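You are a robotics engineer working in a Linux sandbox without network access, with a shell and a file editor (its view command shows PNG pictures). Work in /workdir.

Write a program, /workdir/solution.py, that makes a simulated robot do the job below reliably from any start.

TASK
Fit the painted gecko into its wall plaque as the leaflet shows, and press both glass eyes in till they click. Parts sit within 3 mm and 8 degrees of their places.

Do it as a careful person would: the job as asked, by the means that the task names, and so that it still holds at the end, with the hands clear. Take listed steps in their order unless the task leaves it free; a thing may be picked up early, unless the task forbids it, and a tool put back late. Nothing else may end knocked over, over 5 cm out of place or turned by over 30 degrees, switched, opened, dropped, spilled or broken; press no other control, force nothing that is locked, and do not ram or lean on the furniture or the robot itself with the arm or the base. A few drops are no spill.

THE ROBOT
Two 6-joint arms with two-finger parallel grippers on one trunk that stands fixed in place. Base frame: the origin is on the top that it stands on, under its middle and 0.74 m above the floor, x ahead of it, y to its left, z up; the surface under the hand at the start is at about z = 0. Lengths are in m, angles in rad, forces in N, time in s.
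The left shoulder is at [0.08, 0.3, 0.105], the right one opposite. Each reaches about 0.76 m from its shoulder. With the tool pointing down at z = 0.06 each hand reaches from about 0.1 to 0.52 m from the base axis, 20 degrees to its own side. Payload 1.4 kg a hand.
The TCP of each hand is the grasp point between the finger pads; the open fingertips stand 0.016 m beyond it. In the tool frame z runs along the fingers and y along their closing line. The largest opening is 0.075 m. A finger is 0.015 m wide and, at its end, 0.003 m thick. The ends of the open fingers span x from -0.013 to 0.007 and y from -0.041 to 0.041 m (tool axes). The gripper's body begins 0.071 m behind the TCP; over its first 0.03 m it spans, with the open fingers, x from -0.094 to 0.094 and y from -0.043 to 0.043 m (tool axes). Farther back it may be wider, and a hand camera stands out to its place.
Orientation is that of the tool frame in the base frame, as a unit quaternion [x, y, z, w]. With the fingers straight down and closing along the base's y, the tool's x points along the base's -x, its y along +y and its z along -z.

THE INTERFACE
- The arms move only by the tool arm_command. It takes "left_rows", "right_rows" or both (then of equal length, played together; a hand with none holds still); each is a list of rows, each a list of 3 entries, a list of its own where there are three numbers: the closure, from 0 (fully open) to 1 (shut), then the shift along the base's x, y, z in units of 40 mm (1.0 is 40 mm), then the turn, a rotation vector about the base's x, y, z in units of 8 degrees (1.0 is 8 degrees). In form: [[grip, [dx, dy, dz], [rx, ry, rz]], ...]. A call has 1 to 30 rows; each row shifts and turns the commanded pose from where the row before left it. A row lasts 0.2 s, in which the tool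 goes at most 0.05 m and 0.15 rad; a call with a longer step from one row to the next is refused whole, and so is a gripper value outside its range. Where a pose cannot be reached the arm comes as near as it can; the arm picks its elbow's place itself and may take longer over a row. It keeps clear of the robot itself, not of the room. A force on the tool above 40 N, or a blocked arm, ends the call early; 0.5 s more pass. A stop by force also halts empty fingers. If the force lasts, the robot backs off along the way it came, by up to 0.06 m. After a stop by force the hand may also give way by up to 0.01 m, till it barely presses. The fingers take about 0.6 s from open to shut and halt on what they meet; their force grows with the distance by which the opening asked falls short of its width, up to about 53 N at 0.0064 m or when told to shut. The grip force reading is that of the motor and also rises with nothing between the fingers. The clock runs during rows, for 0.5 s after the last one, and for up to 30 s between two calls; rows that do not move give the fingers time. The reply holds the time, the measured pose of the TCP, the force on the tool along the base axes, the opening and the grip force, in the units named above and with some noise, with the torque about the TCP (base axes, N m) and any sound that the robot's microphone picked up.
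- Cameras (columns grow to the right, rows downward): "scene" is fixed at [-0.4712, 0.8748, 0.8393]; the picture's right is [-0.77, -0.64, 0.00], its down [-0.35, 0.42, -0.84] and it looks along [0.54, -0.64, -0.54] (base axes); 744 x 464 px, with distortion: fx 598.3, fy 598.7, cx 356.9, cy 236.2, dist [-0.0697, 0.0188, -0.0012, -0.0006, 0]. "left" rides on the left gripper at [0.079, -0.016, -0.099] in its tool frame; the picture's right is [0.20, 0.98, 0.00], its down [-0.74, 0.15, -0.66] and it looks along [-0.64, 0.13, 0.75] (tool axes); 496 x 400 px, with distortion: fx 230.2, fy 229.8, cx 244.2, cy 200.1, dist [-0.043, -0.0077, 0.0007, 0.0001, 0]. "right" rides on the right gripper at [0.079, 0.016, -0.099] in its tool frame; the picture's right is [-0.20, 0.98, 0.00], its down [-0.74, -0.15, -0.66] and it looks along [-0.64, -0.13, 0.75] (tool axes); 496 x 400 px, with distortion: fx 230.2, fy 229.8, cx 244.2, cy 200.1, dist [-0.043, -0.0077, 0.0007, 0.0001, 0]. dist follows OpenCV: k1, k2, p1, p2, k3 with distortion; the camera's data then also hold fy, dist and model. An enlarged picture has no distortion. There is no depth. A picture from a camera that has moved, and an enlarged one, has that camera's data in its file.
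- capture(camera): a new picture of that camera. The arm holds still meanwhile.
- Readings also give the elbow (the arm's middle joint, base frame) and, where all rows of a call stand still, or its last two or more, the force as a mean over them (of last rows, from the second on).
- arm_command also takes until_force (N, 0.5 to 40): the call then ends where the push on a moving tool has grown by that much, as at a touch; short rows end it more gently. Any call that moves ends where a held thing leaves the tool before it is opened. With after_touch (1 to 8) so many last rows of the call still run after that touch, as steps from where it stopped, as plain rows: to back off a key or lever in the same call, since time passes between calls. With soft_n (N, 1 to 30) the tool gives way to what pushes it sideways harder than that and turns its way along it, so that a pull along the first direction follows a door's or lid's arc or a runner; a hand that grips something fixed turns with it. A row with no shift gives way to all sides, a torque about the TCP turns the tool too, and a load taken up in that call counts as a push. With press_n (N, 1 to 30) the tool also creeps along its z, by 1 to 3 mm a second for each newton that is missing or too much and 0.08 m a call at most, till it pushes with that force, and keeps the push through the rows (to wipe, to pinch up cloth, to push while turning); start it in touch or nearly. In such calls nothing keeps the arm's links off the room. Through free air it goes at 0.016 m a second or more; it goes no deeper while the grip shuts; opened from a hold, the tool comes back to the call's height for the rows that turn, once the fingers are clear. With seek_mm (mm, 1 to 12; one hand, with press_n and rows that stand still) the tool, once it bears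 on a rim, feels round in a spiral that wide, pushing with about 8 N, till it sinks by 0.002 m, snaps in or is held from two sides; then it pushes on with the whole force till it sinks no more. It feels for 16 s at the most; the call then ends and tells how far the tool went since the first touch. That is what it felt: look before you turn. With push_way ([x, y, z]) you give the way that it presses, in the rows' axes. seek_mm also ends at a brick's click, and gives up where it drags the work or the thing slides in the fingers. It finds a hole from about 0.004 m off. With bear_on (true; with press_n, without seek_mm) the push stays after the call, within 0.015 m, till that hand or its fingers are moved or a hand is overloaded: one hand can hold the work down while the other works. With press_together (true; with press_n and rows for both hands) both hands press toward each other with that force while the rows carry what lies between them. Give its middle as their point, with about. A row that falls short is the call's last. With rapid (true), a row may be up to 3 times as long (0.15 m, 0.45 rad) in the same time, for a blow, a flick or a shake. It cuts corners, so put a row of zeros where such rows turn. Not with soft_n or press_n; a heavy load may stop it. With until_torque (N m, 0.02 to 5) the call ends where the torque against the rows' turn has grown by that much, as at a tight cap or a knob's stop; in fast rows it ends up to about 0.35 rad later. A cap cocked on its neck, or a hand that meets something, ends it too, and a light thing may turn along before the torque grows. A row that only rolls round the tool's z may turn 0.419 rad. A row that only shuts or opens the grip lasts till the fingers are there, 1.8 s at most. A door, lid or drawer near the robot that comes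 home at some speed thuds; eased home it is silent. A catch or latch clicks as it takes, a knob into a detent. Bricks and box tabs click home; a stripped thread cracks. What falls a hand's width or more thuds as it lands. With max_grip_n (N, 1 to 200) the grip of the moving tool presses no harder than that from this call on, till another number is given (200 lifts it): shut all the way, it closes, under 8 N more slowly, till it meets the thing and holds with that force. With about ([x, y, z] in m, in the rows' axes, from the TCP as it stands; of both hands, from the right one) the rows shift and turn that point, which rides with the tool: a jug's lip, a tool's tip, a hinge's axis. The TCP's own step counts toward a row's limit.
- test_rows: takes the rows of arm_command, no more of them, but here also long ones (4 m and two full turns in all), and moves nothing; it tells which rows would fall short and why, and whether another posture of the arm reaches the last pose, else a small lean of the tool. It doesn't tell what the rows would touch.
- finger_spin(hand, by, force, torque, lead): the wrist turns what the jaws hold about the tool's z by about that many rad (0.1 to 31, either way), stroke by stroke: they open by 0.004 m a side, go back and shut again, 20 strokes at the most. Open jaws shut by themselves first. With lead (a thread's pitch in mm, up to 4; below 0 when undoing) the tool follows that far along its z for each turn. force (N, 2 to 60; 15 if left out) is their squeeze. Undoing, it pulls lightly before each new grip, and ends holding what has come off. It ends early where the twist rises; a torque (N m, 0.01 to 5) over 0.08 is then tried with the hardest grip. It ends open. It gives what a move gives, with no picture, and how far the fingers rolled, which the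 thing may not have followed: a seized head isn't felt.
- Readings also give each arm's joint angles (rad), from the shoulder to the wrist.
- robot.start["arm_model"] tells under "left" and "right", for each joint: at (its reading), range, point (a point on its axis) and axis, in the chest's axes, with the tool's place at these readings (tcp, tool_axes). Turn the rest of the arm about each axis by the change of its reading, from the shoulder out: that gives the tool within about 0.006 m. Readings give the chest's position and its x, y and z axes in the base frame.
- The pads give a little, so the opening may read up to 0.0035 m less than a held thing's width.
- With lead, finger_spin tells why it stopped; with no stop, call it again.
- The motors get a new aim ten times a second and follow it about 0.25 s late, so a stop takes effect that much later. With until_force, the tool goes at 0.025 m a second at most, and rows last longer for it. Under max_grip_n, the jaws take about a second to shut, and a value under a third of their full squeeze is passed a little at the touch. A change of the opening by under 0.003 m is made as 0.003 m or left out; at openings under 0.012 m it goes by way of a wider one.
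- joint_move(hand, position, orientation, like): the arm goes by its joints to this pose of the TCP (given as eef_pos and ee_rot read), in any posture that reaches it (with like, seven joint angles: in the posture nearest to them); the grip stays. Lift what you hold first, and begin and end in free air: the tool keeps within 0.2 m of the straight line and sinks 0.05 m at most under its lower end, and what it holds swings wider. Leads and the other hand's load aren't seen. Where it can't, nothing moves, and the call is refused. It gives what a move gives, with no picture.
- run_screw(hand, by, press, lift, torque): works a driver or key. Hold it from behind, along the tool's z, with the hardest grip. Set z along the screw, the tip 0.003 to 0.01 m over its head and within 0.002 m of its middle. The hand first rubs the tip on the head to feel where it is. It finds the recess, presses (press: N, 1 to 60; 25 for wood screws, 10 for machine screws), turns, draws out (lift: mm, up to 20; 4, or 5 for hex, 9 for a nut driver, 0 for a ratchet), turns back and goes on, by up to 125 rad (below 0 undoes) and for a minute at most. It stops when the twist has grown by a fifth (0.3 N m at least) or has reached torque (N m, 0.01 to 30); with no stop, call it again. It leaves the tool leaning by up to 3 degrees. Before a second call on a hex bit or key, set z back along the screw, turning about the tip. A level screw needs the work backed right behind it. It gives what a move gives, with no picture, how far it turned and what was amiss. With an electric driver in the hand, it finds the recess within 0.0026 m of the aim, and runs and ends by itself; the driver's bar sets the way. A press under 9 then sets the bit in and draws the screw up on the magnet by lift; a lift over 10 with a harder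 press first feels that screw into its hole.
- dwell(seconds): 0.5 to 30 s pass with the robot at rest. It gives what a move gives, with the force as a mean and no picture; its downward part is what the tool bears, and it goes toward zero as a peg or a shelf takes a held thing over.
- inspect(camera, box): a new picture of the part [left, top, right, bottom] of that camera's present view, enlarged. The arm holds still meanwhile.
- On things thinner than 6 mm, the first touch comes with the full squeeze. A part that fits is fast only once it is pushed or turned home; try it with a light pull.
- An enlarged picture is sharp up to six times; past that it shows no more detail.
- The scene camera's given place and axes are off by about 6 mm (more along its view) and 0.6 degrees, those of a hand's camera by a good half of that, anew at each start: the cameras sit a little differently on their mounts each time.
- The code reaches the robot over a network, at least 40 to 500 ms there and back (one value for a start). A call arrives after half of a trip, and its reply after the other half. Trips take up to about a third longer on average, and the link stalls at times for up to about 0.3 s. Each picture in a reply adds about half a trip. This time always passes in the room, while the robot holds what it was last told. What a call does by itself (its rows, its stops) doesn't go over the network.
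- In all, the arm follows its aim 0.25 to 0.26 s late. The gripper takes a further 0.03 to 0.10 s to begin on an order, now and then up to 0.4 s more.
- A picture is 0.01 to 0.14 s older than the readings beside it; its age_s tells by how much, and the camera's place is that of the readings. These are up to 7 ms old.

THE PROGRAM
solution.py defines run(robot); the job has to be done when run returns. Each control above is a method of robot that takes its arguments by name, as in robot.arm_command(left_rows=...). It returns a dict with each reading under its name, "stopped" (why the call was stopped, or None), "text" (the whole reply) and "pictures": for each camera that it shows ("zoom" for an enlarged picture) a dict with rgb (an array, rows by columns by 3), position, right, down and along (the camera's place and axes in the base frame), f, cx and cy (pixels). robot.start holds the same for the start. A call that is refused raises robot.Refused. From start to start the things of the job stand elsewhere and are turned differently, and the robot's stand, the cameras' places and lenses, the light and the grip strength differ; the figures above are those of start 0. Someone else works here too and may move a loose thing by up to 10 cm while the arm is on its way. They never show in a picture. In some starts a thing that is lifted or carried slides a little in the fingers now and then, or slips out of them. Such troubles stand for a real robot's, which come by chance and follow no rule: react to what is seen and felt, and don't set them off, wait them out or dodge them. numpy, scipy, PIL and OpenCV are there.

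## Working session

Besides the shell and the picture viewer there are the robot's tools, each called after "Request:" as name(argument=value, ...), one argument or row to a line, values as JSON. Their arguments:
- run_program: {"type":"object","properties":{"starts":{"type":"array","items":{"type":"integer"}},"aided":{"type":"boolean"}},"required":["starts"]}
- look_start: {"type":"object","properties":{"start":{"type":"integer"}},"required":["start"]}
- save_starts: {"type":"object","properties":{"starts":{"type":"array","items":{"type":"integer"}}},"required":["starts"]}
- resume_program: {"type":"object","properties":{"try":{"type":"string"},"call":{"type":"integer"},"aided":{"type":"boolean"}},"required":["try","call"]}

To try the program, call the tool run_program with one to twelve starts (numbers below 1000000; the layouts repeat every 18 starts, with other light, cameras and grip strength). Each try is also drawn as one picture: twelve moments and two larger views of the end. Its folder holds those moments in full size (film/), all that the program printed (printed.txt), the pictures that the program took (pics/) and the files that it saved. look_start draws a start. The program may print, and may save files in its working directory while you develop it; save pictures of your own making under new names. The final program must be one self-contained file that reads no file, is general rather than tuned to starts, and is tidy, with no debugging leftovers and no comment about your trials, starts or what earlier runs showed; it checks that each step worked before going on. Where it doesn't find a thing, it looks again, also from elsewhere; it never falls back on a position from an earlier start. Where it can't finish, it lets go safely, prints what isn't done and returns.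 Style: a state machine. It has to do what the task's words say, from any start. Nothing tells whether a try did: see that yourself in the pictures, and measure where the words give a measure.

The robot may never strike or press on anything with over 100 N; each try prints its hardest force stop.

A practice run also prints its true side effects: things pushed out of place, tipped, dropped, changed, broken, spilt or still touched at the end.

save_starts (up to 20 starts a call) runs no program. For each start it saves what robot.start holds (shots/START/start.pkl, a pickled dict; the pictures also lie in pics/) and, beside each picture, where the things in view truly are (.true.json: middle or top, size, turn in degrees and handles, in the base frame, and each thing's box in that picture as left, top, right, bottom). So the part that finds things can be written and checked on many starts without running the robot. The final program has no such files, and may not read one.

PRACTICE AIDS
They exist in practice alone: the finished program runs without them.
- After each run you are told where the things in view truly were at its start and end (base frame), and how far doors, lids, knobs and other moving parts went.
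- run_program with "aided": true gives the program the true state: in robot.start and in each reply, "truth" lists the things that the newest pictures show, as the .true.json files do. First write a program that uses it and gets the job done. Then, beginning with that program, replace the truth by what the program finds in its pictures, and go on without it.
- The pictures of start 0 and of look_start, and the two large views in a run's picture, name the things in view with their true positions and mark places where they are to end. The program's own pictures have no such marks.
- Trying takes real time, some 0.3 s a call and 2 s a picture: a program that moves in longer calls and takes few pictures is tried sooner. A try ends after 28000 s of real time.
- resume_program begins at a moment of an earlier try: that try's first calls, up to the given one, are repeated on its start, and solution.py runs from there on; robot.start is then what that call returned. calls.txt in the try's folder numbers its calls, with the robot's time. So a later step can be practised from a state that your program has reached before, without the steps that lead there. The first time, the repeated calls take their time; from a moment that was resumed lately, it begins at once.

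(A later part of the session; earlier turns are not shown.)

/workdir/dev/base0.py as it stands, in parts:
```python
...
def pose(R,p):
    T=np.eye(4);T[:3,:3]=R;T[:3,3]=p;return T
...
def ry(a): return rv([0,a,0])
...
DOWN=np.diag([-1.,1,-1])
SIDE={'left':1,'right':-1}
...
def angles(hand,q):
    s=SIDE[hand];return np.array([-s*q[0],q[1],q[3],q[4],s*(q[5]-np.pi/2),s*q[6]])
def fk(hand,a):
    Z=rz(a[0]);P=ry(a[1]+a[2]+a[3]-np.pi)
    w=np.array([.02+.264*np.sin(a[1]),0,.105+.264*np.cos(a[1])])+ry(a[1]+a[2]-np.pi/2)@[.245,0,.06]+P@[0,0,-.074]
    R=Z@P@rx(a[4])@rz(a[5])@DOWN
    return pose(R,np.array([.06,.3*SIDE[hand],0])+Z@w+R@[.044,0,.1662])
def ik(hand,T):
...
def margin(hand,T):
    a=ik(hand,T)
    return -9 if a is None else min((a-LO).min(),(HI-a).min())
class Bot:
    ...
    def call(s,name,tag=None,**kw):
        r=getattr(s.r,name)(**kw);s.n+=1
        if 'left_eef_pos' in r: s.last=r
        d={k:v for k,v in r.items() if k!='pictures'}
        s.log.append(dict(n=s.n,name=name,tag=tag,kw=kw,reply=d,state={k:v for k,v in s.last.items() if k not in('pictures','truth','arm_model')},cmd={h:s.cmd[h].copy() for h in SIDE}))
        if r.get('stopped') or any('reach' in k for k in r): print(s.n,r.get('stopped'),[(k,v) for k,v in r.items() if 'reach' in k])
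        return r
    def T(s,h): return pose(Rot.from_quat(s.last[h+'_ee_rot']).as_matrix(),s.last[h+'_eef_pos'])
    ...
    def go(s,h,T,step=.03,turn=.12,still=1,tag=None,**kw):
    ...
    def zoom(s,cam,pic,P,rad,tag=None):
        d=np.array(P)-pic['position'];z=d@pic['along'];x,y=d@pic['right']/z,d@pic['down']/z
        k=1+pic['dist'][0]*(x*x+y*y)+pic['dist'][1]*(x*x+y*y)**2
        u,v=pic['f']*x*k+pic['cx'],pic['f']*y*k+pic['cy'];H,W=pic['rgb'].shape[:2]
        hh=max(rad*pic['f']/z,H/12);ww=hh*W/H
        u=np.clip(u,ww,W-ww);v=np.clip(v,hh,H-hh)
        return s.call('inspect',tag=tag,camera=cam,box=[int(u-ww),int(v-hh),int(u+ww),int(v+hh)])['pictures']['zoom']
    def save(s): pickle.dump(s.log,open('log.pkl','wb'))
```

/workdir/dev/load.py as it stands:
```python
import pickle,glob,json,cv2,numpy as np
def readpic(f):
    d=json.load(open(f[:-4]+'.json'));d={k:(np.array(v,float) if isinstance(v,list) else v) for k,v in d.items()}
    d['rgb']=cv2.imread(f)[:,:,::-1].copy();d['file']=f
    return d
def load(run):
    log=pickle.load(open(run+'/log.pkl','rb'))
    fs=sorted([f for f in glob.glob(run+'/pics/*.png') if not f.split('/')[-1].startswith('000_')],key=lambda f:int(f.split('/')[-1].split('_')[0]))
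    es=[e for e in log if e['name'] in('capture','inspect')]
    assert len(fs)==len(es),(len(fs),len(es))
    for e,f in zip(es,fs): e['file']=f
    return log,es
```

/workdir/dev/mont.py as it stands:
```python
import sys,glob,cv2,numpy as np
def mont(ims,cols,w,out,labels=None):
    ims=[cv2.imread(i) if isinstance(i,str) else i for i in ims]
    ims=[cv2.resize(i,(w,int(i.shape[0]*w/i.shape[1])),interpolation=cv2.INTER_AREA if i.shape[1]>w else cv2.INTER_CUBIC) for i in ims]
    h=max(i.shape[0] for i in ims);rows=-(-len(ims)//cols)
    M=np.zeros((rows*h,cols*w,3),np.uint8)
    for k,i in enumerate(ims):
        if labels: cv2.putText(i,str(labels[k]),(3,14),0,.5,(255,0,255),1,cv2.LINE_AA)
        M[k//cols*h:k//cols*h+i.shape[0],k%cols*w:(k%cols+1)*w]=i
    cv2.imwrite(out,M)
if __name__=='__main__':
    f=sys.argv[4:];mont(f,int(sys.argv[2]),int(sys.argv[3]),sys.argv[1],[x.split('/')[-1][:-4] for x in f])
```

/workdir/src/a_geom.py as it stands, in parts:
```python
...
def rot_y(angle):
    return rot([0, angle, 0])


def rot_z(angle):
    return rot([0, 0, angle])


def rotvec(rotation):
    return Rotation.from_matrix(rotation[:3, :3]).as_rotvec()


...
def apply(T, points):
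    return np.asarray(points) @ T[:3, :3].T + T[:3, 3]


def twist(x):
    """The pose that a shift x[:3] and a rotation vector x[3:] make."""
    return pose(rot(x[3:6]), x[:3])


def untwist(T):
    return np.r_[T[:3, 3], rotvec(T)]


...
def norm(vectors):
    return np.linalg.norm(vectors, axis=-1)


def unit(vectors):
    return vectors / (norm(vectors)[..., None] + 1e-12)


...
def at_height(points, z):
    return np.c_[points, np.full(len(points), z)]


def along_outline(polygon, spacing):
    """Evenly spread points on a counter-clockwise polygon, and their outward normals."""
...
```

```bash
cd /workdir; cat > src/c_view.py <<'EOF'


# --------------------------------------------------------------------------------------
# Pictures, and fitting known edges to them
# --------------------------------------------------------------------------------------

def blur(image, sigma):
    return cv2.GaussianBlur(image, (0, 0), sigma)


class View:
    """One picture with its lens and the camera's pose in the base frame."""

    def __init__(self, picture):
        self.rgb = picture["rgb"].astype(np.float32)
        self.size = np.array(self.rgb.shape[1::-1])
        self.focal = np.array([picture["f"], picture.get("fy", picture["f"])])
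        self.centre = np.array([picture["cx"], picture["cy"]])
        self.dist = np.array(picture.get("dist", np.zeros(5)), float)
        u, _, v = np.linalg.svd(np.c_[picture["right"], picture["down"], picture["along"]])
        self.pose = pose(u @ v, picture["position"])
        self.hidden = np.zeros(self.rgb.shape[:2], np.uint8)
        red, green, blue = np.moveaxis(blur(self.rgb, 0.6), 2, 0)
        self.red = red
        self.green = (green - np.maximum(red, blue)) / (red + green + blue + 40)

    def pixels(self, points):
        """Where points in the camera's frame show."""
        depth = np.maximum(points[..., 2], 1e-3)
        x, y = points[..., 0] / depth, points[..., 1] / depth
        if self.dist.any():
            k1, k2, p1, p2, k3 = self.dist
            r = np.minimum(x * x + y * y, 3.0)
            k = 1 + r * (k1 + r * (k2 + r * k3))
            x, y = (x * k + 2 * p1 * x * y + p2 * (r + 2 * x * x),
                    y * k + 2 * p2 * x * y + p1 * (r + 2 * y * y))
        return np.clip(np.stack([x, y], -1) * self.focal + self.centre, -9000, 9000)

    def shows(self, points):
        """Where points in the base frame show."""
        return self.pixels(apply(inv(self.pose), points))

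    def rays(self, pixels):
        """Unit directions in the camera's frame through pixels."""
        pixels = np.asarray(pixels, float)
        ideal = (pixels.reshape(-1, 1, 2) - self.centre) / self.focal
        ideal = cv2.undistortPoints(ideal, np.eye(3), self.dist)[:, 0]
        return unit(at_height(ideal, 1.0)).reshape(pixels.shape[:-1] + (3,))

    def on_level(self, pixels, z):
        """The points at a height in the base frame that pixels show."""
        rays = self.rays(pixels) @ self.pose[:3, :3].T
        run = (z - self.pose[2, 3]) / np.minimum(rays[..., 2], -1e-3)
        return self.pose[:3, 3] + rays * run[..., None]

    @staticmethod
    def sample(image, pixels):
        flat = pixels.reshape(-1, 2)
        values = ndimage.map_coordinates(image, flat.T[::-1], order=1, mode="nearest")
        return values.reshape(pixels.shape[:-1])

    def open_at(self, pixels, hidden=None, border=2):
        """Which pixels lie in the picture with nothing known in front of them."""
        hidden = self.hidden if hidden is None else hidden
        inside = ((pixels >= border) & (pixels <= self.size - 1 - border)).all(-1)
        index = np.clip(np.rint(pixels).astype(int), 0, self.size - 1)
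        return inside & (hidden[index[..., 1], index[..., 0]] == 0)

    def fill_hull(self, mask, points):
        hull = cv2.convexHull(self.pixels(points).astype(np.float32))
        cv2.fillConvexPoly(mask, np.rint(hull).astype(np.int32), 1)

    def fill_prism(self, mask, M, outline, bottom, top):
        """Draw an upright prism that has the pose M in the camera's frame."""
        low, high = (np.rint(self.pixels(apply(M, at_height(outline, z)))).astype(np.int32)
                     for z in (bottom, top))
        cv2.fillPoly(mask, [high], 1)
        for wall in np.stack([low, np.roll(low, -1, 0), np.roll(high, -1, 0), high], 1):
            cv2.fillConvexPoly(mask, wall, 1)


class Edges:
    """Points on a thing's edges: across each, along its normal, a channel rises."""

    def __init__(self, points, tangents, normals, channel, contrast, sigma, hidden=None):
        self.points, self.tangents, self.normals = points, tangents, normals
        self.channel, self.contrast, self.sigma, self.hidden = channel, contrast, sigma, hidden

    def measure(self, view, M, reach):
        """Look across each open point; give the points, their directions, the finds and hits."""
        seen = apply(M, self.points)
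        here = view.pixels(seen)
        along = unit(view.pixels(apply(M, self.points + 1e-4 * self.tangents)) - here)
        across = np.c_[along[:, 1], -along[:, 0]]
        step = view.pixels(apply(M, self.points + 1e-4 * self.normals)) - here
        across *= np.sign((across * step).sum(1))[:, None]
        keep = (seen[:, 2] > 0.02) & view.open_at(here, self.hidden)
        keep &= view.open_at(here + 2 * across, self.hidden)
        keep &= view.open_at(here - 2 * across, self.hidden)
        if not keep.any():
            return self.points[keep], across[keep], here[keep], np.zeros(0, bool)
        here, across = here[keep], across[keep]
        span = np.clip(reach * view.focal[0] / seen[keep, 2], 1.5, 40)
        offsets = np.arange(-np.ceil(span.max()) - 3, np.ceil(span.max()) + 3.1, 0.5)
        line = here[:, None] + offsets[:, None] * across[:, None]
        profile = view.sample(self.channel, line)
        rise = ndimage.gaussian_filter1d(profile, 1.6, axis=1, order=1, mode="nearest") * 6
        nearness = np.where(abs(offsets) <= span[:, None], 1 - 0.5 * (offsets / span[:, None]) ** 2, 0)
        peaks = (rise >= np.roll(rise, 1, 1)) & (rise > np.roll(rise, -1, 1))
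        merit = rise * nearness * peaks * view.open_at(line, self.hidden)
        best = np.clip(merit.argmax(1), 1, len(offsets) - 2)
        rows = np.arange(len(best))
        before, peak, after = (rise[rows, best + k] for k in (-1, 0, 1))
        fraction = np.clip(0.5 * (after - before) / (2 * peak - before - after + 1e-9), -1, 1)
        found = here + (offsets[best] + 0.5 * fraction)[:, None] * across
        return self.points[keep], across, found, (merit[rows, best] > 0) & (peak > self.contrast)


class Fit:
    """A thing's pose in the camera's frame, its weight, and how well each kind of edge agrees."""

    def __init__(self, M, information, counts, shares):
        self.M, self.information, self.counts, self.shares = M, information, counts, shares
        self.count = int(sum(counts))
        self.share = np.dot(counts, shares) / max(self.count, 1)


def fit_edges(view, edges_at, M, reaches, prior, spread):
    """Refine the pose M on the edges that edges_at(M) lists, held loosely to a prior pose."""
    stiffness = np.diag(1 / np.asarray(spread, float) ** 2) if np.ndim(spread) == 1 else spread
    for reach in reaches:
        groups = edges_at(M)
        measured = [group.measure(view, M, reach) for group in groups]
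        points, across, found, hits = (np.concatenate(column) for column in zip(*measured))
        kinds = np.concatenate([np.full(len(m[0]), i) for i, m in enumerate(measured)])
        sigma = np.array([group.sigma for group in groups])[kinds]
        if hits.sum() < 6:
            return Fit(M, np.zeros((6, 6)), [0] * len(groups), [0] * len(groups))
        for softness in (1.0, 0.6, 0.4, 0.4):
            seen = apply(M, points)
            scale = view.focal[0] / seen[:, 2]
            error = ((view.pixels(seen) - found) * across).sum(1)
            slope = np.c_[across, -(across * seen[:, :2]).sum(1) / seen[:, 2]] * scale[:, None]
            slope = slope @ M[:3, :3]
            jacobian = np.c_[slope, np.cross(points, slope)]
            cutoff = np.maximum(1.6 * softness * reach * scale, 3 * sigma)
            weight = hits * np.maximum(1 - (error / cutoff) ** 2, 0) ** 2 / sigma ** 2
            information = (jacobian.T * weight) @ jacobian
            pull = (jacobian.T * weight) @ error + stiffness @ untwist(inv(prior) @ M)
            M = M @ twist(-np.linalg.solve(information + stiffness, pull))
    agrees = hits & (abs(error) < np.maximum(0.0005 * scale, 0.8))
    counts = [(kinds == i).sum() for i in range(len(groups))]
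    shares = [agrees[kinds == i].sum() / max(count, 1) for i, count in enumerate(counts)]
    return Fit(M, information, counts, shares)


def score_poses(view, image, poses, probes, weights):
    """For many poses in the camera's frame, the weighted sum of an image at a thing's probes."""
    padded = np.pad(np.where(view.hidden > 0, 0, image), 1).astype(np.float32)
    scores = []
    for chunk in np.array_split(poses.astype(np.float32), 1 + len(poses) * len(probes) // 500000):
        seen = probes.astype(np.float32) @ chunk[:, :3, :3].transpose(0, 2, 1) + chunk[:, None, :3, 3]
        index = np.clip(view.pixels(seen) + 1.5, 0, view.size + 1).astype(np.int32)
        scores.append(padded[index[..., 1], index[..., 0]] @ weights)
    return np.concatenate(scores)


def slid_poses(M, reach, step, turns=(0.0,), axes=None):
    """The pose M shifted over a grid and turned, within its own level or that of given axes."""
    axes = M[:3, :3] if axes is None else axes
    run = np.arange(-round(reach / step), round(reach / step) + 1) * step
    shifts = at_height(np.stack(np.meshgrid(run, run), -1).reshape(-1, 2), 0) @ axes.T
    poses = np.array([pose(rot(axes[:, 2] * turn) @ M[:3, :3], M[:3, 3]) for turn in turns])
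    poses = np.repeat(poses[:, None], len(shifts), 1)
    poses[:, :, :3, 3] += shifts
    return poses.reshape(-1, 4, 4)
EOF
cat > dev/lib.py <<'EOF'
import glob,sys,pickle,json,time
sys.path.insert(0,'/workdir/dev')
from load import readpic,load
from mont import mont
for _f in sorted(glob.glob('/workdir/src/*.py')): exec(compile(open(_f).read(),_f,'exec'))
np.set_printoptions(precision=3,suppress=True,linewidth=170)
def truth(s): return json.load(open(f'/workdir/shots/{s%18}/pics/000_scene.true.json'))['things']
def tpose(t): return pose(rot_z(t['yaw']*DEG),t['centre'])
MM=np.array([1e3]*3+[1/DEG]*3)
EOF
cat > dev/an1.py <<'EOF'
from lib import *
import base0
RP,RN=along_outline(RECESS,.0015)
def rim(view):
    N=at_height(RN,0);e=Edges(at_height(RP,.008),np.cross(UP,N),N,view.red,25,.3)
    return lambda M:[e]
res=[]
for run,s in(('005_start4',4),('005_start12',12)):
    log,es=load('runs/'+run);P=tpose(truth(s)[0])
    for e in es:
        if e['tag'] and e['tag'][1]=='plaque' and e['tag'][0]!='scene':
            v=View(readpic(e['file']));h=e['tag'][0]
            cv2.fillPoly(v.hidden,[np.array([[170,150],[190,160],[175,330],[280,320],[290,175],[315,175],[430,330],[420,400],[40,400],[40,270]] if h=='left' else [[185,172],[205,180],[215,320],[300,320],[300,155],[320,150],[450,270],[450,400],[70,400],[80,320]])],1)
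            M0=inv(v.pose)@P
            img=blur(v.red,1.5);img=np.clip((img-np.percentile(img[:250],45))/40,-1,1)
            pr=at_height(np.r_[RP[::4]+.004*RN[::4],RP[::4]-.004*RN[::4]],.008);w=np.r_[np.ones(len(pr)//2),-np.ones(len(pr)//2)]
            c=slid_poses(M0,.024,.003,np.arange(-6,7,2)*DEG);M=c[score_poses(v,img,c,pr,w).argmax()]
            f=fit_edges(v,rim(v),M,[.006,.005,.004,.003,.002,.001,.001],M0,[.02]*3+[.1]*3)
            C=P@inv(f.M);sd=np.sqrt(np.diag(np.linalg.inv(f.information)))*MM
            a=base0.angles(h,e['state'][h+'_joint angles'])
            print(s,h[0],f.count,'%.2f'%f.share,np.round(np.r_[C[:3,3]-v.pose[:3,3],rotvec(C@inv(v.pose))]*MM,1),np.round(sd[[0,2,3]],2),np.round(a,2))
            res.append(dict(s=s,h=h,a=a,read=v.pose,M=f.M,info=f.information,share=f.share,P=P,state=e['state']))
pickle.dump(res,open('dev/an1.pkl','wb'))
EOF
python3 dev/an1.py | head -34
```

```text
4 l 642 0.91 [-5.3 -7.2 -2.1 -3.7 -2.  -1.6] [0.02 0.04 0.04] [-0.78  0.35  1.61  1.17  0.01 -1.58]
4 l 651 0.98 [-5.6 -3.5 -7.9 -3.6 -2.4 -1.9] [0.02 0.04 0.05] [-0.73  0.6   1.25  1.3   0.01 -0.75]
4 l 704 0.98 [-8.4  0.3 -8.9 -3.1 -3.1 -1.8] [0.02 0.03 0.03] [-0.58  0.71  1.08  1.36  0.    0.  ]
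4 l 549 1.00 [-11.6   0.4  -3.4  -2.5  -3.6  -1.8] [0.02 0.05 0.05] [-0.44  0.59  1.27  1.28 -0.    0.77]
4 l 362 0.98 [-13.3  -2.9   4.8  -2.3  -3.7  -1.9] [0.02 0.18 0.08] [-0.38  0.34  1.63  1.16 -0.    1.61]
4 l 516 0.79 [-6.3 -8.9 -2.9 -3.8 -1.3 -1.6] [0.02 0.04 0.05] [-0.95  0.61  1.24  1.3   0.01 -1.61]
4 l 577 0.96 [-14.5  -4.1   4.   -2.8  -3.   -1.8] [0.02 0.05 0.05] [-0.61  0.6   1.26  1.28 -0.01  1.63]
4 l 531 0.95 [-7.  -9.5 -2.2 -3.9 -1.2 -1.6] [0.03 0.05 0.03] [-0.98  0.32  1.65  1.16  0.   -1.58]
4 l 633 0.99 [-6.6 -5.9 -8.2 -4.  -1.7 -1.8] [0.02 0.03 0.03] [-0.92  0.56  1.31  1.27  0.   -0.75]
4 l 678 0.99 [-8.7 -1.5 -9.  -3.7 -2.6 -1.9] [0.01 0.03 0.03] [-0.78  0.67  1.13  1.34  0.    0.  ]
4 l 697 0.99 [-12.4  -0.8  -3.7  -3.2  -3.1  -1.9] [0.02 0.03 0.03] [-0.64  0.56  1.31  1.27 -0.    0.76]
4 l 529 1.00 [-14.3  -4.1   4.5  -2.8  -3.3  -1.8] [0.02 0.06 0.05] [-0.57  0.31  1.67  1.15 -0.    1.6 ]
4 l 241 0.90 [ -6.9 -11.   -2.6  -3.7  -0.3  -1.6] [0.04 0.23 0.17] [-1.11  0.63  1.2   1.31  0.01 -1.61]
4 l 623 1.00 [-15.3  -4.9   3.5  -3.2  -2.5  -1.8] [0.02 0.04 0.05] [-0.77  0.62  1.23  1.29 -0.    1.64]
4 r 529 0.95 [-0.2  2.8 -4.9 -1.7 -0.4  0.3] [0.02 0.04 0.06] [ 0.6   0.59  1.28  1.27  0.03 -1.62]
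4 r 663 0.81 [ 3.2 -2.3  0.1 -1.7 -0.8  0.3] [0.02 0.03 0.05] [ 0.96  0.61  1.25  1.29 -0.02  1.6 ]
4 r 239 0.90 [-1.5  5.2 -3.8 -2.1 -0.4  0.4] [0.03 0.23 0.14] [ 0.38  0.34  1.64  1.16  0.02 -1.6 ]
4 r 402 0.98 [-1.6  1.5 -2.3 -1.6 -0.3  0.2] [0.02 0.04 0.06] [ 0.44  0.6   1.26  1.3   0.02 -0.77]
4 r 615 0.98 [-1.2 -0.7 -0.5 -1.5 -0.3  0.2] [0.02 0.03 0.04] [ 0.58  0.74  1.05  1.39  0.   -0.02]
4 r 557 0.96 [ 0.9 -3.4  0.9 -1.4 -0.3  0.2] [0.03 0.05 0.06] [ 0.73  0.62  1.24  1.31 -0.01  0.74]
4 r 613 0.87 [ 3.  -3.3  1.6 -1.5 -0.5  0.2] [0.03 0.05 0.05] [ 0.8   0.35  1.62  1.16 -0.02  1.56]
4 r 584 1.00 [-1.3  2.8 -6.3 -1.8 -0.6  0.4] [0.02 0.04 0.04] [ 0.77  0.61  1.23  1.28  0.02 -1.63]
4 r 383 0.96 [ 3.2 -2.2 -0.7 -1.8 -1.3  0.2] [0.02 0.07 0.07] [ 1.12  0.64  1.21  1.3  -0.02  1.6 ]
4 r 519 0.99 [-1.   3.2 -4.6 -1.7 -0.4  0.4] [0.01 0.04 0.05] [ 0.56  0.31  1.67  1.15  0.02 -1.6 ]
4 r 696 1.00 [-1.2  0.6 -3.1 -1.6 -0.4  0.2] [0.02 0.03 0.03] [ 0.63  0.56  1.31  1.27  0.02 -0.77]
4 r 581 0.99 [-0.6 -1.6 -1.2 -1.6 -0.6  0.3] [0.02 0.03 0.04] [ 0.78  0.7   1.11  1.36  0.   -0.01]
4 r 645 0.97 [ 1.7 -3.2  0.7 -1.6 -0.7  0.3] [0.02 0.03 0.04] [ 0.92  0.58  1.29  1.29 -0.01  0.74]
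4 r 763 0.93 [ 3.3 -2.9  0.8 -1.6 -0.9  0.3] [0.02 0.03 0.03] [ 1.    0.32  1.66  1.16 -0.02  1.56]
12 l 584 0.91 [ 3.9  3.  -4.6  0.4  2.2 -0.1] [0.02 0.04 0.04] [-0.7   0.3   1.72  1.12  0.01 -1.57]
12 l 618 0.97 [ 4.3  1.1 -0.5  0.3  2.  -0.4] [0.02 0.05 0.05] [-0.64  0.53  1.39  1.22  0.01 -0.74]
12 l 613 0.96 [ 3.9  0.6  1.1  0.1  1.6 -0.4] [0.02 0.03 0.04] [-0.49  0.64  1.22  1.29  0.    0.01]
12 l 488 0.98 [ 4.9  0.1  1.2  0.   1.9 -0.3] [0.01 0.06 0.06] [-0.34  0.54  1.39  1.22 -0.01  0.76]
12 l 344 0.95 [ 4.1  0.5 -1.3 -0.   2.  -0.4] [0.02 0.19 0.08] [-0.27  0.28  1.74  1.11 -0.01  1.6 ]
12 l 569 0.79 [ 5.3  3.4 -5.2  1.2  2.1 -0.2] [0.01 0.03 0.04] [-0.89  0.52  1.41  1.21  0.01 -1.6 ]
```

```bash
cd /workdir; cat > dev/an2.py <<'EOF'
from lib import *
import base0
res=pickle.load(open('dev/an1.pkl','rb'))
def grav(h,a):
    # torque-like terms
    def U(a):
        z1=.264*np.cos(a[1]);z2=z1+(rot_y(a[1]+a[2]-np.pi/2)@[.245,0,.06])[2];T=base0.fk(h,a)
        return 1.4*z1*.5+1.0*(z1+z2)/2+.6*z2+.9*apply(T,[-.04,0,-.11])[2]
    return np.array([(U(a+1e-4*e)-U(a))/1e-4 for e in np.eye(6)])*9.8
for s in(4,12):
  for h in('left','right'):
    D=[r for r in res if r['s']==s and r['h']==h]
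    mounts=[inv(base0.fk(h,r['a']))@r['read'] for r in D];mt=pose(Rotation.from_matrix([m[:3,:3] for m in mounts]).mean().as_matrix(),np.mean([m[:3,3] for m in mounts],0))
    print(s,h,'mount',untwist(mt),np.std([untwist(inv(mt)@m) for m in mounts],0)*MM)
    for r in D: r['aa']=base0.ik(h,r['read']@inv(mt));r['g']=grav(h,r['aa'])
    for useg in(0,1):
        def f(x,det=False):
            out=[]
            for r in D:
                C=base0.fk(h,r['aa']+x[:6]-useg*x[15:21]*r['g'])@mt@twist(x[6:12]);P=r['P']@twist([x[12],x[13],0,0,0,x[14]])
                Ct=P@inv(r['M']);tip=inv(mt)[:3,3]
                out.append(np.r_[apply(C,tip)-apply(Ct,tip),rotvec(C@inv(Ct))])
            out=np.array(out)
            if det: return out*MM
            return np.r_[(out/([.0005]*3+[.003]*3)).ravel(),x/([.05]*6+[.003]*3+[.005]*3+[.0005,.0005,.005]+[.01]*6)]
        x=least_squares(f,np.zeros(21),x_scale='jac').x;o=f(x,1)
        print('  g',useg,'off',x[:6]/DEG,'mount',x[6:12]*MM,'comp',x[15:]*1e3,'\n     rms',o.std(0),'max',abs(o).max(0))
    if h=='left':print(np.round(o,2))
EOF
python3 dev/an2.py
```

```text
4 left mount [ 0.0789 -0.0166 -0.0995 -0.5998 -0.4883  1.3033] [0.6624 0.7805 0.548  0.0498 0.0533 0.0531]
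  g 0 off [-1.2319 -1.6976  1.9575 -4.1663 -0.9497 -1.639 ] mount [ 1.2806 -2.7068  1.2642 -0.3081 -0.1148 -0.1094] comp [0. 0. 0. 0. 0. 0.] 
     rms [0.8556 0.9482 1.3919 0.1119 0.1192 0.1321] max [1.5314 1.9633 2.4118 0.2696 0.2678 0.2374]
  g 1 off [-1.2127 -4.9979  1.3094 -2.7478 -0.9474 -1.6655] mount [ 1.2533 -7.8623  7.875  -0.3467 -0.1159 -0.1101] comp [-0.      4.6254  0.2327 -9.7612  4.8057  0.0227] 
     rms [0.8361 1.0756 0.3841 0.1472 0.1948 0.1346] max [1.5947 2.0678 0.6479 0.3682 0.3706 0.24  ]
[[-0.55 -0.5  -0.09 -0.17 -0.11 -0.16]
 [ 0.73 -0.66  0.2   0.01  0.2   0.08]
 [ 0.67 -1.65  0.41  0.1   0.35  0.07]
 [-0.41 -2.07 -0.23  0.1   0.08  0.07]
 [-1.59 -1.84 -0.64  0.14 -0.27  0.13]
 [-0.18  0.07  0.51  0.09  0.18 -0.2 ]
 [-0.08 -0.18 -0.34  0.19  0.08  0.07]
 [ 0.28  1.07  0.12 -0.37 -0.14 -0.24]
 [ 1.59  0.95  0.46  0.03  0.17  0.05]
 [ 1.35 -0.03  0.65  0.12  0.37  0.12]
 [ 0.74 -0.14 -0.13  0.09  0.08  0.13]
 [-0.75  0.21 -0.6  -0.07 -0.21  0.08]
 [ 0.26  1.28  0.01 -0.12 -0.17 -0.22]
 [ 0.88  1.29  0.    0.12  0.07  0.03]]
4 right mount [ 0.0791  0.0165 -0.0994 -0.5149 -0.6326  1.69  ] [0.606  0.7195 0.5724 0.0851 0.0561 0.0506]
  g 0 off [ 0.1487  0.5193  0.8693 -0.6339 -1.544  -0.2469] mount [-0.0686  0.7674 -6.126  -0.0444  0.1134  0.0974] comp [0. 0. 0. 0. 0. 0.] 
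     rms [0.4897 0.5995 1.277  0.1513 0.1323 0.0935] max [0.9919 1.6488 2.6725 0.3436 0.4138 0.1743]
  g 1 off [ 0.1456  0.1572 -1.7979 -0.481  -1.5454 -0.2119] mount [-0.0124  0.2361 -5.4531 -0.0453  0.1158  0.0976] comp [-0.      0.5316  9.2517  7.3605 -3.3551  0.019 ] 
     rms [0.4721 0.5535 1.2626 0.1438 0.1243 0.0934] max [0.9451 1.6044 2.5002 0.3588 0.3653 0.174 ]
12 left mount [ 0.0792 -0.0163 -0.0995 -0.599  -0.4885  1.3046] [0.8647 0.4992 0.5793 0.0689 0.0699 0.059 ]
  g 0 off [ 0.7556  1.1054  0.1662  0.7239 -0.5928 -0.7595] mount [-1.7661  2.3456 -3.5537 -0.3154 -0.0743 -0.0072] comp [0. 0. 0. 0. 0. 0.] 
     rms [0.4634 0.7543 0.8479 0.1593 0.1249 0.1001] max [0.9029 1.4081 1.6777 0.2979 0.3073 0.2182]
  g 1 off [ 0.7572  1.7407 -1.5185  0.5697 -0.5921 -0.7978] mount [-1.7972  3.0526 -4.5604 -0.3075 -0.0738 -0.0052] comp [-0.     -0.8389  5.9369 16.2183 -7.8331  0.0479] 
     rms [0.4523 0.7903 0.8078 0.1667 0.1175 0.1004] max [0.9233 1.4132 1.4888 0.3129 0.2846 0.2194]
[[ 0.    0.14  0.72  0.22 -0.02 -0.22]
 [-0.26  1.14 -0.58  0.07 -0.11  0.05]
 [-0.1   1.12 -1.04  0.11  0.11  0.1 ]
 [-0.11  1.18 -1.09  0.14 -0.09  0.02]
 [ 0.59  1.21 -0.58  0.3   0.14  0.1 ]
 [-0.26 -0.67  0.6  -0.18 -0.08 -0.16]
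 [ 0.18  0.44  0.1  -0.17  0.03  0.03]
 [-0.06 -0.21 -0.76 -0.13  0.05  0.11]
 [ 0.61 -0.13 -0.95 -0.07 -0.17  0.02]
 [-0.4  -0.73  1.42 -0.06 -0.04 -0.15]
 [-0.35  0.68  0.48 -0.06  0.07  0.02]
 [-0.72  0.69 -0.16 -0.04  0.28  0.06]
 [-0.12  0.36 -0.74 -0.1   0.2   0.04]
 [ 0.81  0.1  -0.23  0.1   0.24  0.02]
 [-0.92 -1.41  1.49 -0.22  0.04 -0.17]
 [-0.58 -0.3   1.14 -0.25  0.07  0.09]
 [-0.66 -0.67  0.17 -0.31  0.06  0.08]
 [-0.11 -1.06 -0.11 -0.2   0.1   0.  ]]
12 right mount [ 0.0788  0.0163 -0.0994 -0.5144 -0.6328  1.6911] [0.7853 0.5075 0.4303 0.0533 0.0679 0.0586]
  g 0 off [-1.472   1.8402  0.3671  2.0584 -0.0537 -1.1341] mount [-0.4406  5.2175 -1.8068 -0.3727 -0.1219 -0.0743] comp [0. 0. 0. 0. 0. 0.] 
     rms [0.7644 0.851  1.1475 0.446  0.3949 0.2415] max [1.5168 1.8532 2.1983 1.4516 1.1888 0.7433]
  g 1 off [-1.4755  2.8536 -3.1343  2.0295 -0.0583 -1.0808] mount [-0.3734  5.7219 -2.5527 -0.3667 -0.1156 -0.0714] comp [ -0.      -1.346   11.8163   8.8963 -11.1328  -0.0131] 
     rms [0.7631 0.8847 1.0868 0.4548 0.3612 0.242 ] max [1.4856 1.9057 2.5211 1.4835 1.0458 0.7433]
```

```bash
cd /workdir; cat > dev/an3.py <<'EOF'
from lib import *
import base0
log,es=load('runs/005_start4')
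prev=None
for e in es[30:52]+es[100:]:
    h=e['tag'][0];v=View(readpic(e['file']));st=e['state']
    T=pose(Rotation.from_quat(st[h+'_ee_rot']).as_matrix(),st[h+'_eef_pos']);F=base0.fk(h,base0.angles(h,st[h+'_joint angles']))
    print(e['name'][:3],'cam in tool',np.round((inv(T)@v.pose)[:3,3]*1e3,1),'fk-read',np.round(untwist(inv(F)@T)*MM,2),'chest',st['chest position'],'dcam',np.round(untwist(inv(prev)@v.pose)*MM,2) if e['name']=='inspect' else '')
    prev=v.pose
EOF
python3 dev/an3.py
```

```text
cap cam in tool [ 78.2 -15.5 -99.6] fk-read [ 0.36 -0.16  0.02  0.06  0.03 -0.03] chest [-0.0, 0.0, 0.1051] dcam 
cap cam in tool [ 80.1 -16.9 -99.4] fk-read [ 0.14 -0.04  0.06  0.07  0.05 -0.04] chest [-0.0, 0.0, 0.1051] dcam 
cap cam in tool [ 78.  -16.3 -99.8] fk-read [ 0.06  0.15 -0.01  0.01  0.01  0.06] chest [-0.0, 0.0, 0.1051] dcam 
ins cam in tool [ 78.  -16.3 -99.7] fk-read [ 0.06  0.15 -0.01  0.01  0.01  0.06] chest [-0.0, 0.0, 0.1051] dcam [-0.03 -0.06  0.07 -0.   -0.   -0.  ]
cap cam in tool [ 79.8 -17.4 -99.5] fk-read [-0.33  0.57  0.16 -0.03  0.06 -0.13] chest [-0.0, 0.0, 0.1051] dcam 
ins cam in tool [ 79.8 -17.4 -99.5] fk-read [-0.33  0.57  0.16 -0.03  0.06 -0.13] chest [-0.0, 0.0, 0.1051] dcam [ 0.  0.  0.  0.  0. -0.]
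cap cam in tool [  79.5  -15.5 -100. ] fk-read [ 0.17 -0.22  0.03  0.02 -0.05  0.08] chest [-0.0, 0.0, 0.1051] dcam 
ins cam in tool [  79.5  -15.5 -100. ] fk-read [ 0.17 -0.22  0.03  0.02 -0.05  0.08] chest [-0.0, 0.0, 0.1051] dcam [ 0.  0.  0. -0.  0.  0.]
cap cam in tool [ 77.9 -15.9 -99.7] fk-read [-0.2   0.42  0.06 -0.13 -0.04  0.16] chest [-0.0, 0.0, 0.1051] dcam 
ins cam in tool [ 77.9 -15.9 -99.7] fk-read [-0.2   0.42  0.06 -0.13 -0.04  0.16] chest [-0.0, 0.0, 0.1051] dcam [ 0.  0.  0.  0. -0. -0.]
cap cam in tool [ 79.1 -17.4 -99.7] fk-read [ 0.12  0.05  0.02  0.02  0.1  -0.11] chest [-0.0, 0.0, 0.1051] dcam 
ins cam in tool [ 79.1 -17.4 -99.7] fk-read [ 0.12  0.05  0.02  0.02  0.1  -0.11] chest [-0.0, 0.0, 0.1051] dcam [ 0.  0.  0.  0.  0. -0.]
cap cam in tool [ 80.2 -16.2 -99.6] fk-read [-0.33 -0.14  0.34  0.06  0.05 -0.02] chest [-0.0, 0.0, 0.1051] dcam 
ins cam in tool [ 80.2 -16.2 -99.6] fk-read [-0.33 -0.14  0.34  0.06  0.05 -0.02] chest [-0.0, 0.0, 0.1051] dcam [ 0.  0.  0. -0.  0.  0.]
cap cam in tool [ 78.  -15.8 -99.8] fk-read [-0.15 -0.21 -0.09  0.05 -0.02  0.04] chest [-0.0, 0.0, 0.1051] dcam 
ins cam in tool [ 77.9 -15.9 -99.8] fk-read [-0.15 -0.21 -0.09  0.05 -0.02  0.04] chest [-0.0, 0.0, 0.1051] dcam [-0.09  0.04 -0.01  0.    0.    0.  ]
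cap cam in tool [ 78.7 -17.3 -99.3] fk-read [-0.17 -0.07 -0.09 -0.01 -0.14 -0.05] chest [-0.0, 0.0, 0.1051] dcam 
ins cam in tool [ 78.7 -17.3 -99.3] fk-read [-0.17 -0.07 -0.09 -0.01 -0.14 -0.05] chest [-0.0, 0.0, 0.1051] dcam [0.   0.   0.   0.01 0.   0.  ]
cap cam in tool [ 80.3 -16.  -99.7] fk-read [ 0.02 -0.28  0.08  0.04  0.12 -0.05] chest [-0.0, 0.0, 0.1051] dcam 
ins cam in tool [ 80.3 -16.  -99.6] fk-read [ 0.02 -0.28  0.08  0.04  0.12 -0.05] chest [-0.0, 0.0, 0.1051] dcam [ 0.03 -0.05  0.08 -0.    0.01 -0.  ]
cap cam in tool [  77.9  -16.7 -100. ] fk-read [-0.39  0.14  0.36  0.02 -0.04  0.15] chest [-0.0, 0.0, 0.1051] dcam 
ins cam in tool [  77.9  -16.7 -100. ] fk-read [-0.39  0.14  0.36  0.02 -0.04  0.15] chest [-0.0, 0.0, 0.1051] dcam [ 0.  0.  0.  0. -0. -0.]
cap cam in tool [  80.1  -16.4 -100.1] fk-read [-0.13 -0.22 -0.06  0.03  0.03 -0.07] chest [-0.0, 0.0, 0.1051] dcam 
ins cam in tool [  80.1  -16.4 -100.1] fk-read [-0.13 -0.22 -0.06  0.03  0.03 -0.07] chest [-0.0, 0.0, 0.1051] dcam [0. 0. 0. 0. 0. 0.]
cap cam in tool [  79.8  -16.5 -100.4] fk-read [ 0.09  0.28  0.51 -0.07 -0.01 -0.11] chest [-0.0, 0.0, 0.1051] dcam 
ins cam in tool [  79.9  -16.6 -100.4] fk-read [ 0.09  0.28  0.51 -0.07 -0.01 -0.11] chest [-0.0, 0.0, 0.1051] dcam [-0.01 -0.05 -0.08 -0.    0.    0.  ]
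cap cam in tool [  79.9  -16.6 -100.3] fk-read [ 0.1   0.05  0.51 -0.05 -0.01 -0.05] chest [-0.0, 0.0, 0.1051] dcam 
ins cam in tool [  79.9  -16.6 -100.3] fk-read [ 0.1   0.05  0.51 -0.05 -0.01 -0.05] chest [-0.0, 0.0, 0.1051] dcam [0. 0. 0. 0. 0. 0.]
cap cam in tool [  80.2  -16.7 -100.1] fk-read [ 0.18  0.25  0.49 -0.03  0.16 -0.04] chest [-0.0, 0.0, 0.1051] dcam 
ins cam in tool [  80.2  -16.7 -100.1] fk-read [ 0.18  0.25  0.49 -0.03  0.16 -0.04] chest [-0.0, 0.0, 0.1051] dcam [ 0.  0.  0.  0.  0. -0.]
cap cam in tool [  80.1  -16.7 -100.1] fk-read [ 0.21  0.26  0.58 -0.03  0.16 -0.04] chest [-0.0, 0.0, 0.1051] dcam 
ins cam in tool [  80.1  -16.7 -100.1] fk-read [ 0.21  0.26  0.58 -0.03  0.16 -0.04] chest [-0.0, 0.0, 0.1051] dcam [0. 0. 0. 0. 0. 0.]
cap cam in tool [  80.1  -16.7 -100.1] fk-read [ 0.33  0.33  0.55 -0.03  0.16 -0.04] chest [-0.0, 0.0, 0.1051] dcam 
ins cam in tool [  80.1  -16.7 -100.1] fk-read [ 0.33  0.33  0.55 -0.03  0.16 -0.04] chest [-0.0, 0.0, 0.1051] dcam [ 0.  0.  0.  0.  0. -0.]
```

```bash
cd /workdir; cat > dev/exp3.py <<'EOF'
def run(robot):
    b=Bot(robot)
    try:
        pic=robot.start['pictures']['scene'];h='left'
        P=np.array([.42,.42,.36]);v=pic['position']-P;v/=np.linalg.norm(v)
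        z=np.array([1,.1,0.]);z-=v*(z@v);z/=np.linalg.norm(z)
        b.go(h,pose(ry(-.7)@DOWN,[.45,.4,.25]))
        for k,R in enumerate([np.c_[np.cross(v,z),v,z],np.c_[-v,np.cross(z,-v),z],np.c_[np.cross(-v,z),-v,z]]):
            T=pose(R,P);print(k,margin(h,T),ik(h,T))
            if margin(h,T)<0: continue
            for g in(1,.7):
                b.grip[h]=g;b.go(h,T,still=5)
                b.zoom('scene',pic,P-.1*z,.13,tag=(k,g));b.zoom('scene',pic,P-.02*z,.01,tag=(k,g))
        b.grip[h]=0
        for h in SIDE:
            b.go(h,pose(DOWN,[.36,.3*SIDE[h],.10]))
            for g in(0,.5,.85,1):
                b.grip[h]=g;b.go(h,b.cmd[h],still=6);b.call('inspect',camera=h,box=[150,110,350,270],tag=(h,g))
    finally: b.save()
EOF
cat dev/base0.py dev/exp3.py > solution.py
```

```text
(no output)
```

Request:
run_program(
  starts=[13],
)

```text
start 13: the program ran to its end; ended at 52 s after 37 calls; force stops 0; side effects: none; picture: runs/006_start13/film.png
truly, at the start (base frame, m): gecko plaque middle [0.379, 0.053, 0.008], turned -90.0 degrees; gecko body middle [0.326, 0.499, 0.008], turned -178.0 degrees; gecko head middle [0.238, -0.201, 0.018], turned 6.0 degrees; thick tail piece middle [0.339, -0.318, 0.018], turned -33.0 degrees; curled tail piece middle [0.202, 0.149, 0.008], turned -136.0 degrees; right front leg middle [0.219, -0.121, 0.008], turned -117.0 degrees; left front leg middle [0.379, 0.301, 0.018], turned -107.0 degrees; right hind leg middle [0.381, 0.387, 0.018], turned -173.0 degrees; left hind leg middle [0.353, -0.206, 0.018], turned -60.0 degrees; glass eye middle [0.455, 0.319, 0.021], turned -92.0 degrees; glass eye middle [0.616, 0.409, 0.006], turned 177.0 degrees; right gecko board middle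 [0.36, -0.245, 0.005], turned -90.0 degrees; left gecko board middle [0.356, 0.343, 0.009], turned -92.0 degrees; gecko leaflet middle [0.621, 0.031, 0.133], turned -92.0 degrees
truly, at the end (base frame, m): gecko plaque middle [0.379, 0.053, 0.008], turned -90.0 degrees; gecko body middle [0.326, 0.499, 0.008], turned -178.0 degrees; gecko head middle [0.238, -0.201, 0.018], turned 6.0 degrees; thick tail piece middle [0.339, -0.318, 0.018], turned -33.0 degrees; curled tail piece middle [0.202, 0.149, 0.008], turned -136.0 degrees; right front leg middle [0.219, -0.121, 0.008], turned -117.0 degrees; left front leg middle [0.379, 0.301, 0.018], turned -107.0 degrees; right hind leg middle [0.381, 0.387, 0.018], turned -173.0 degrees; left hind leg middle [0.353, -0.206, 0.018], turned -60.0 degrees; glass eye middle [0.455, 0.319, 0.021], turned -92.0 degrees; glass eye middle [0.616, 0.409, 0.006], turned 177.0 degrees; left gecko board middle [0.356, 0.343, 0.009], turned -92.0 degrees; right gecko board middle [0.36, -0.245, 0.005], turned -90.0 degrees; gecko leaflet middle [0.621, 0.031, 0.133], turned -92.0 degrees
0 0.42577046139431873 [ 0.2852 -0.3608  2.5769 -1.1092 -0.1775 -1.511 ]
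1 0.5870439796263991 [ 0.4964 -0.4446  2.463  -0.9385 -0.3653  0.1604]
2 0.2571094298499397 [ 0.6296 -0.2061  2.4783 -1.2215 -0.4819  1.8019]
```

```bash
cd /workdir; ls runs; python3 dev/mont.py v/a.png 3 640 $(ls runs/006_start13/pics/*zoom.png | head -12 | awk 'NR==1||NR==2||NR==4||NR==5||NR==6||NR==8||NR==9||NR==10||NR==12')
```

```text
002_start1
003_start8
004_start13
004_start2
005_start12
005_start4
006_start13
```

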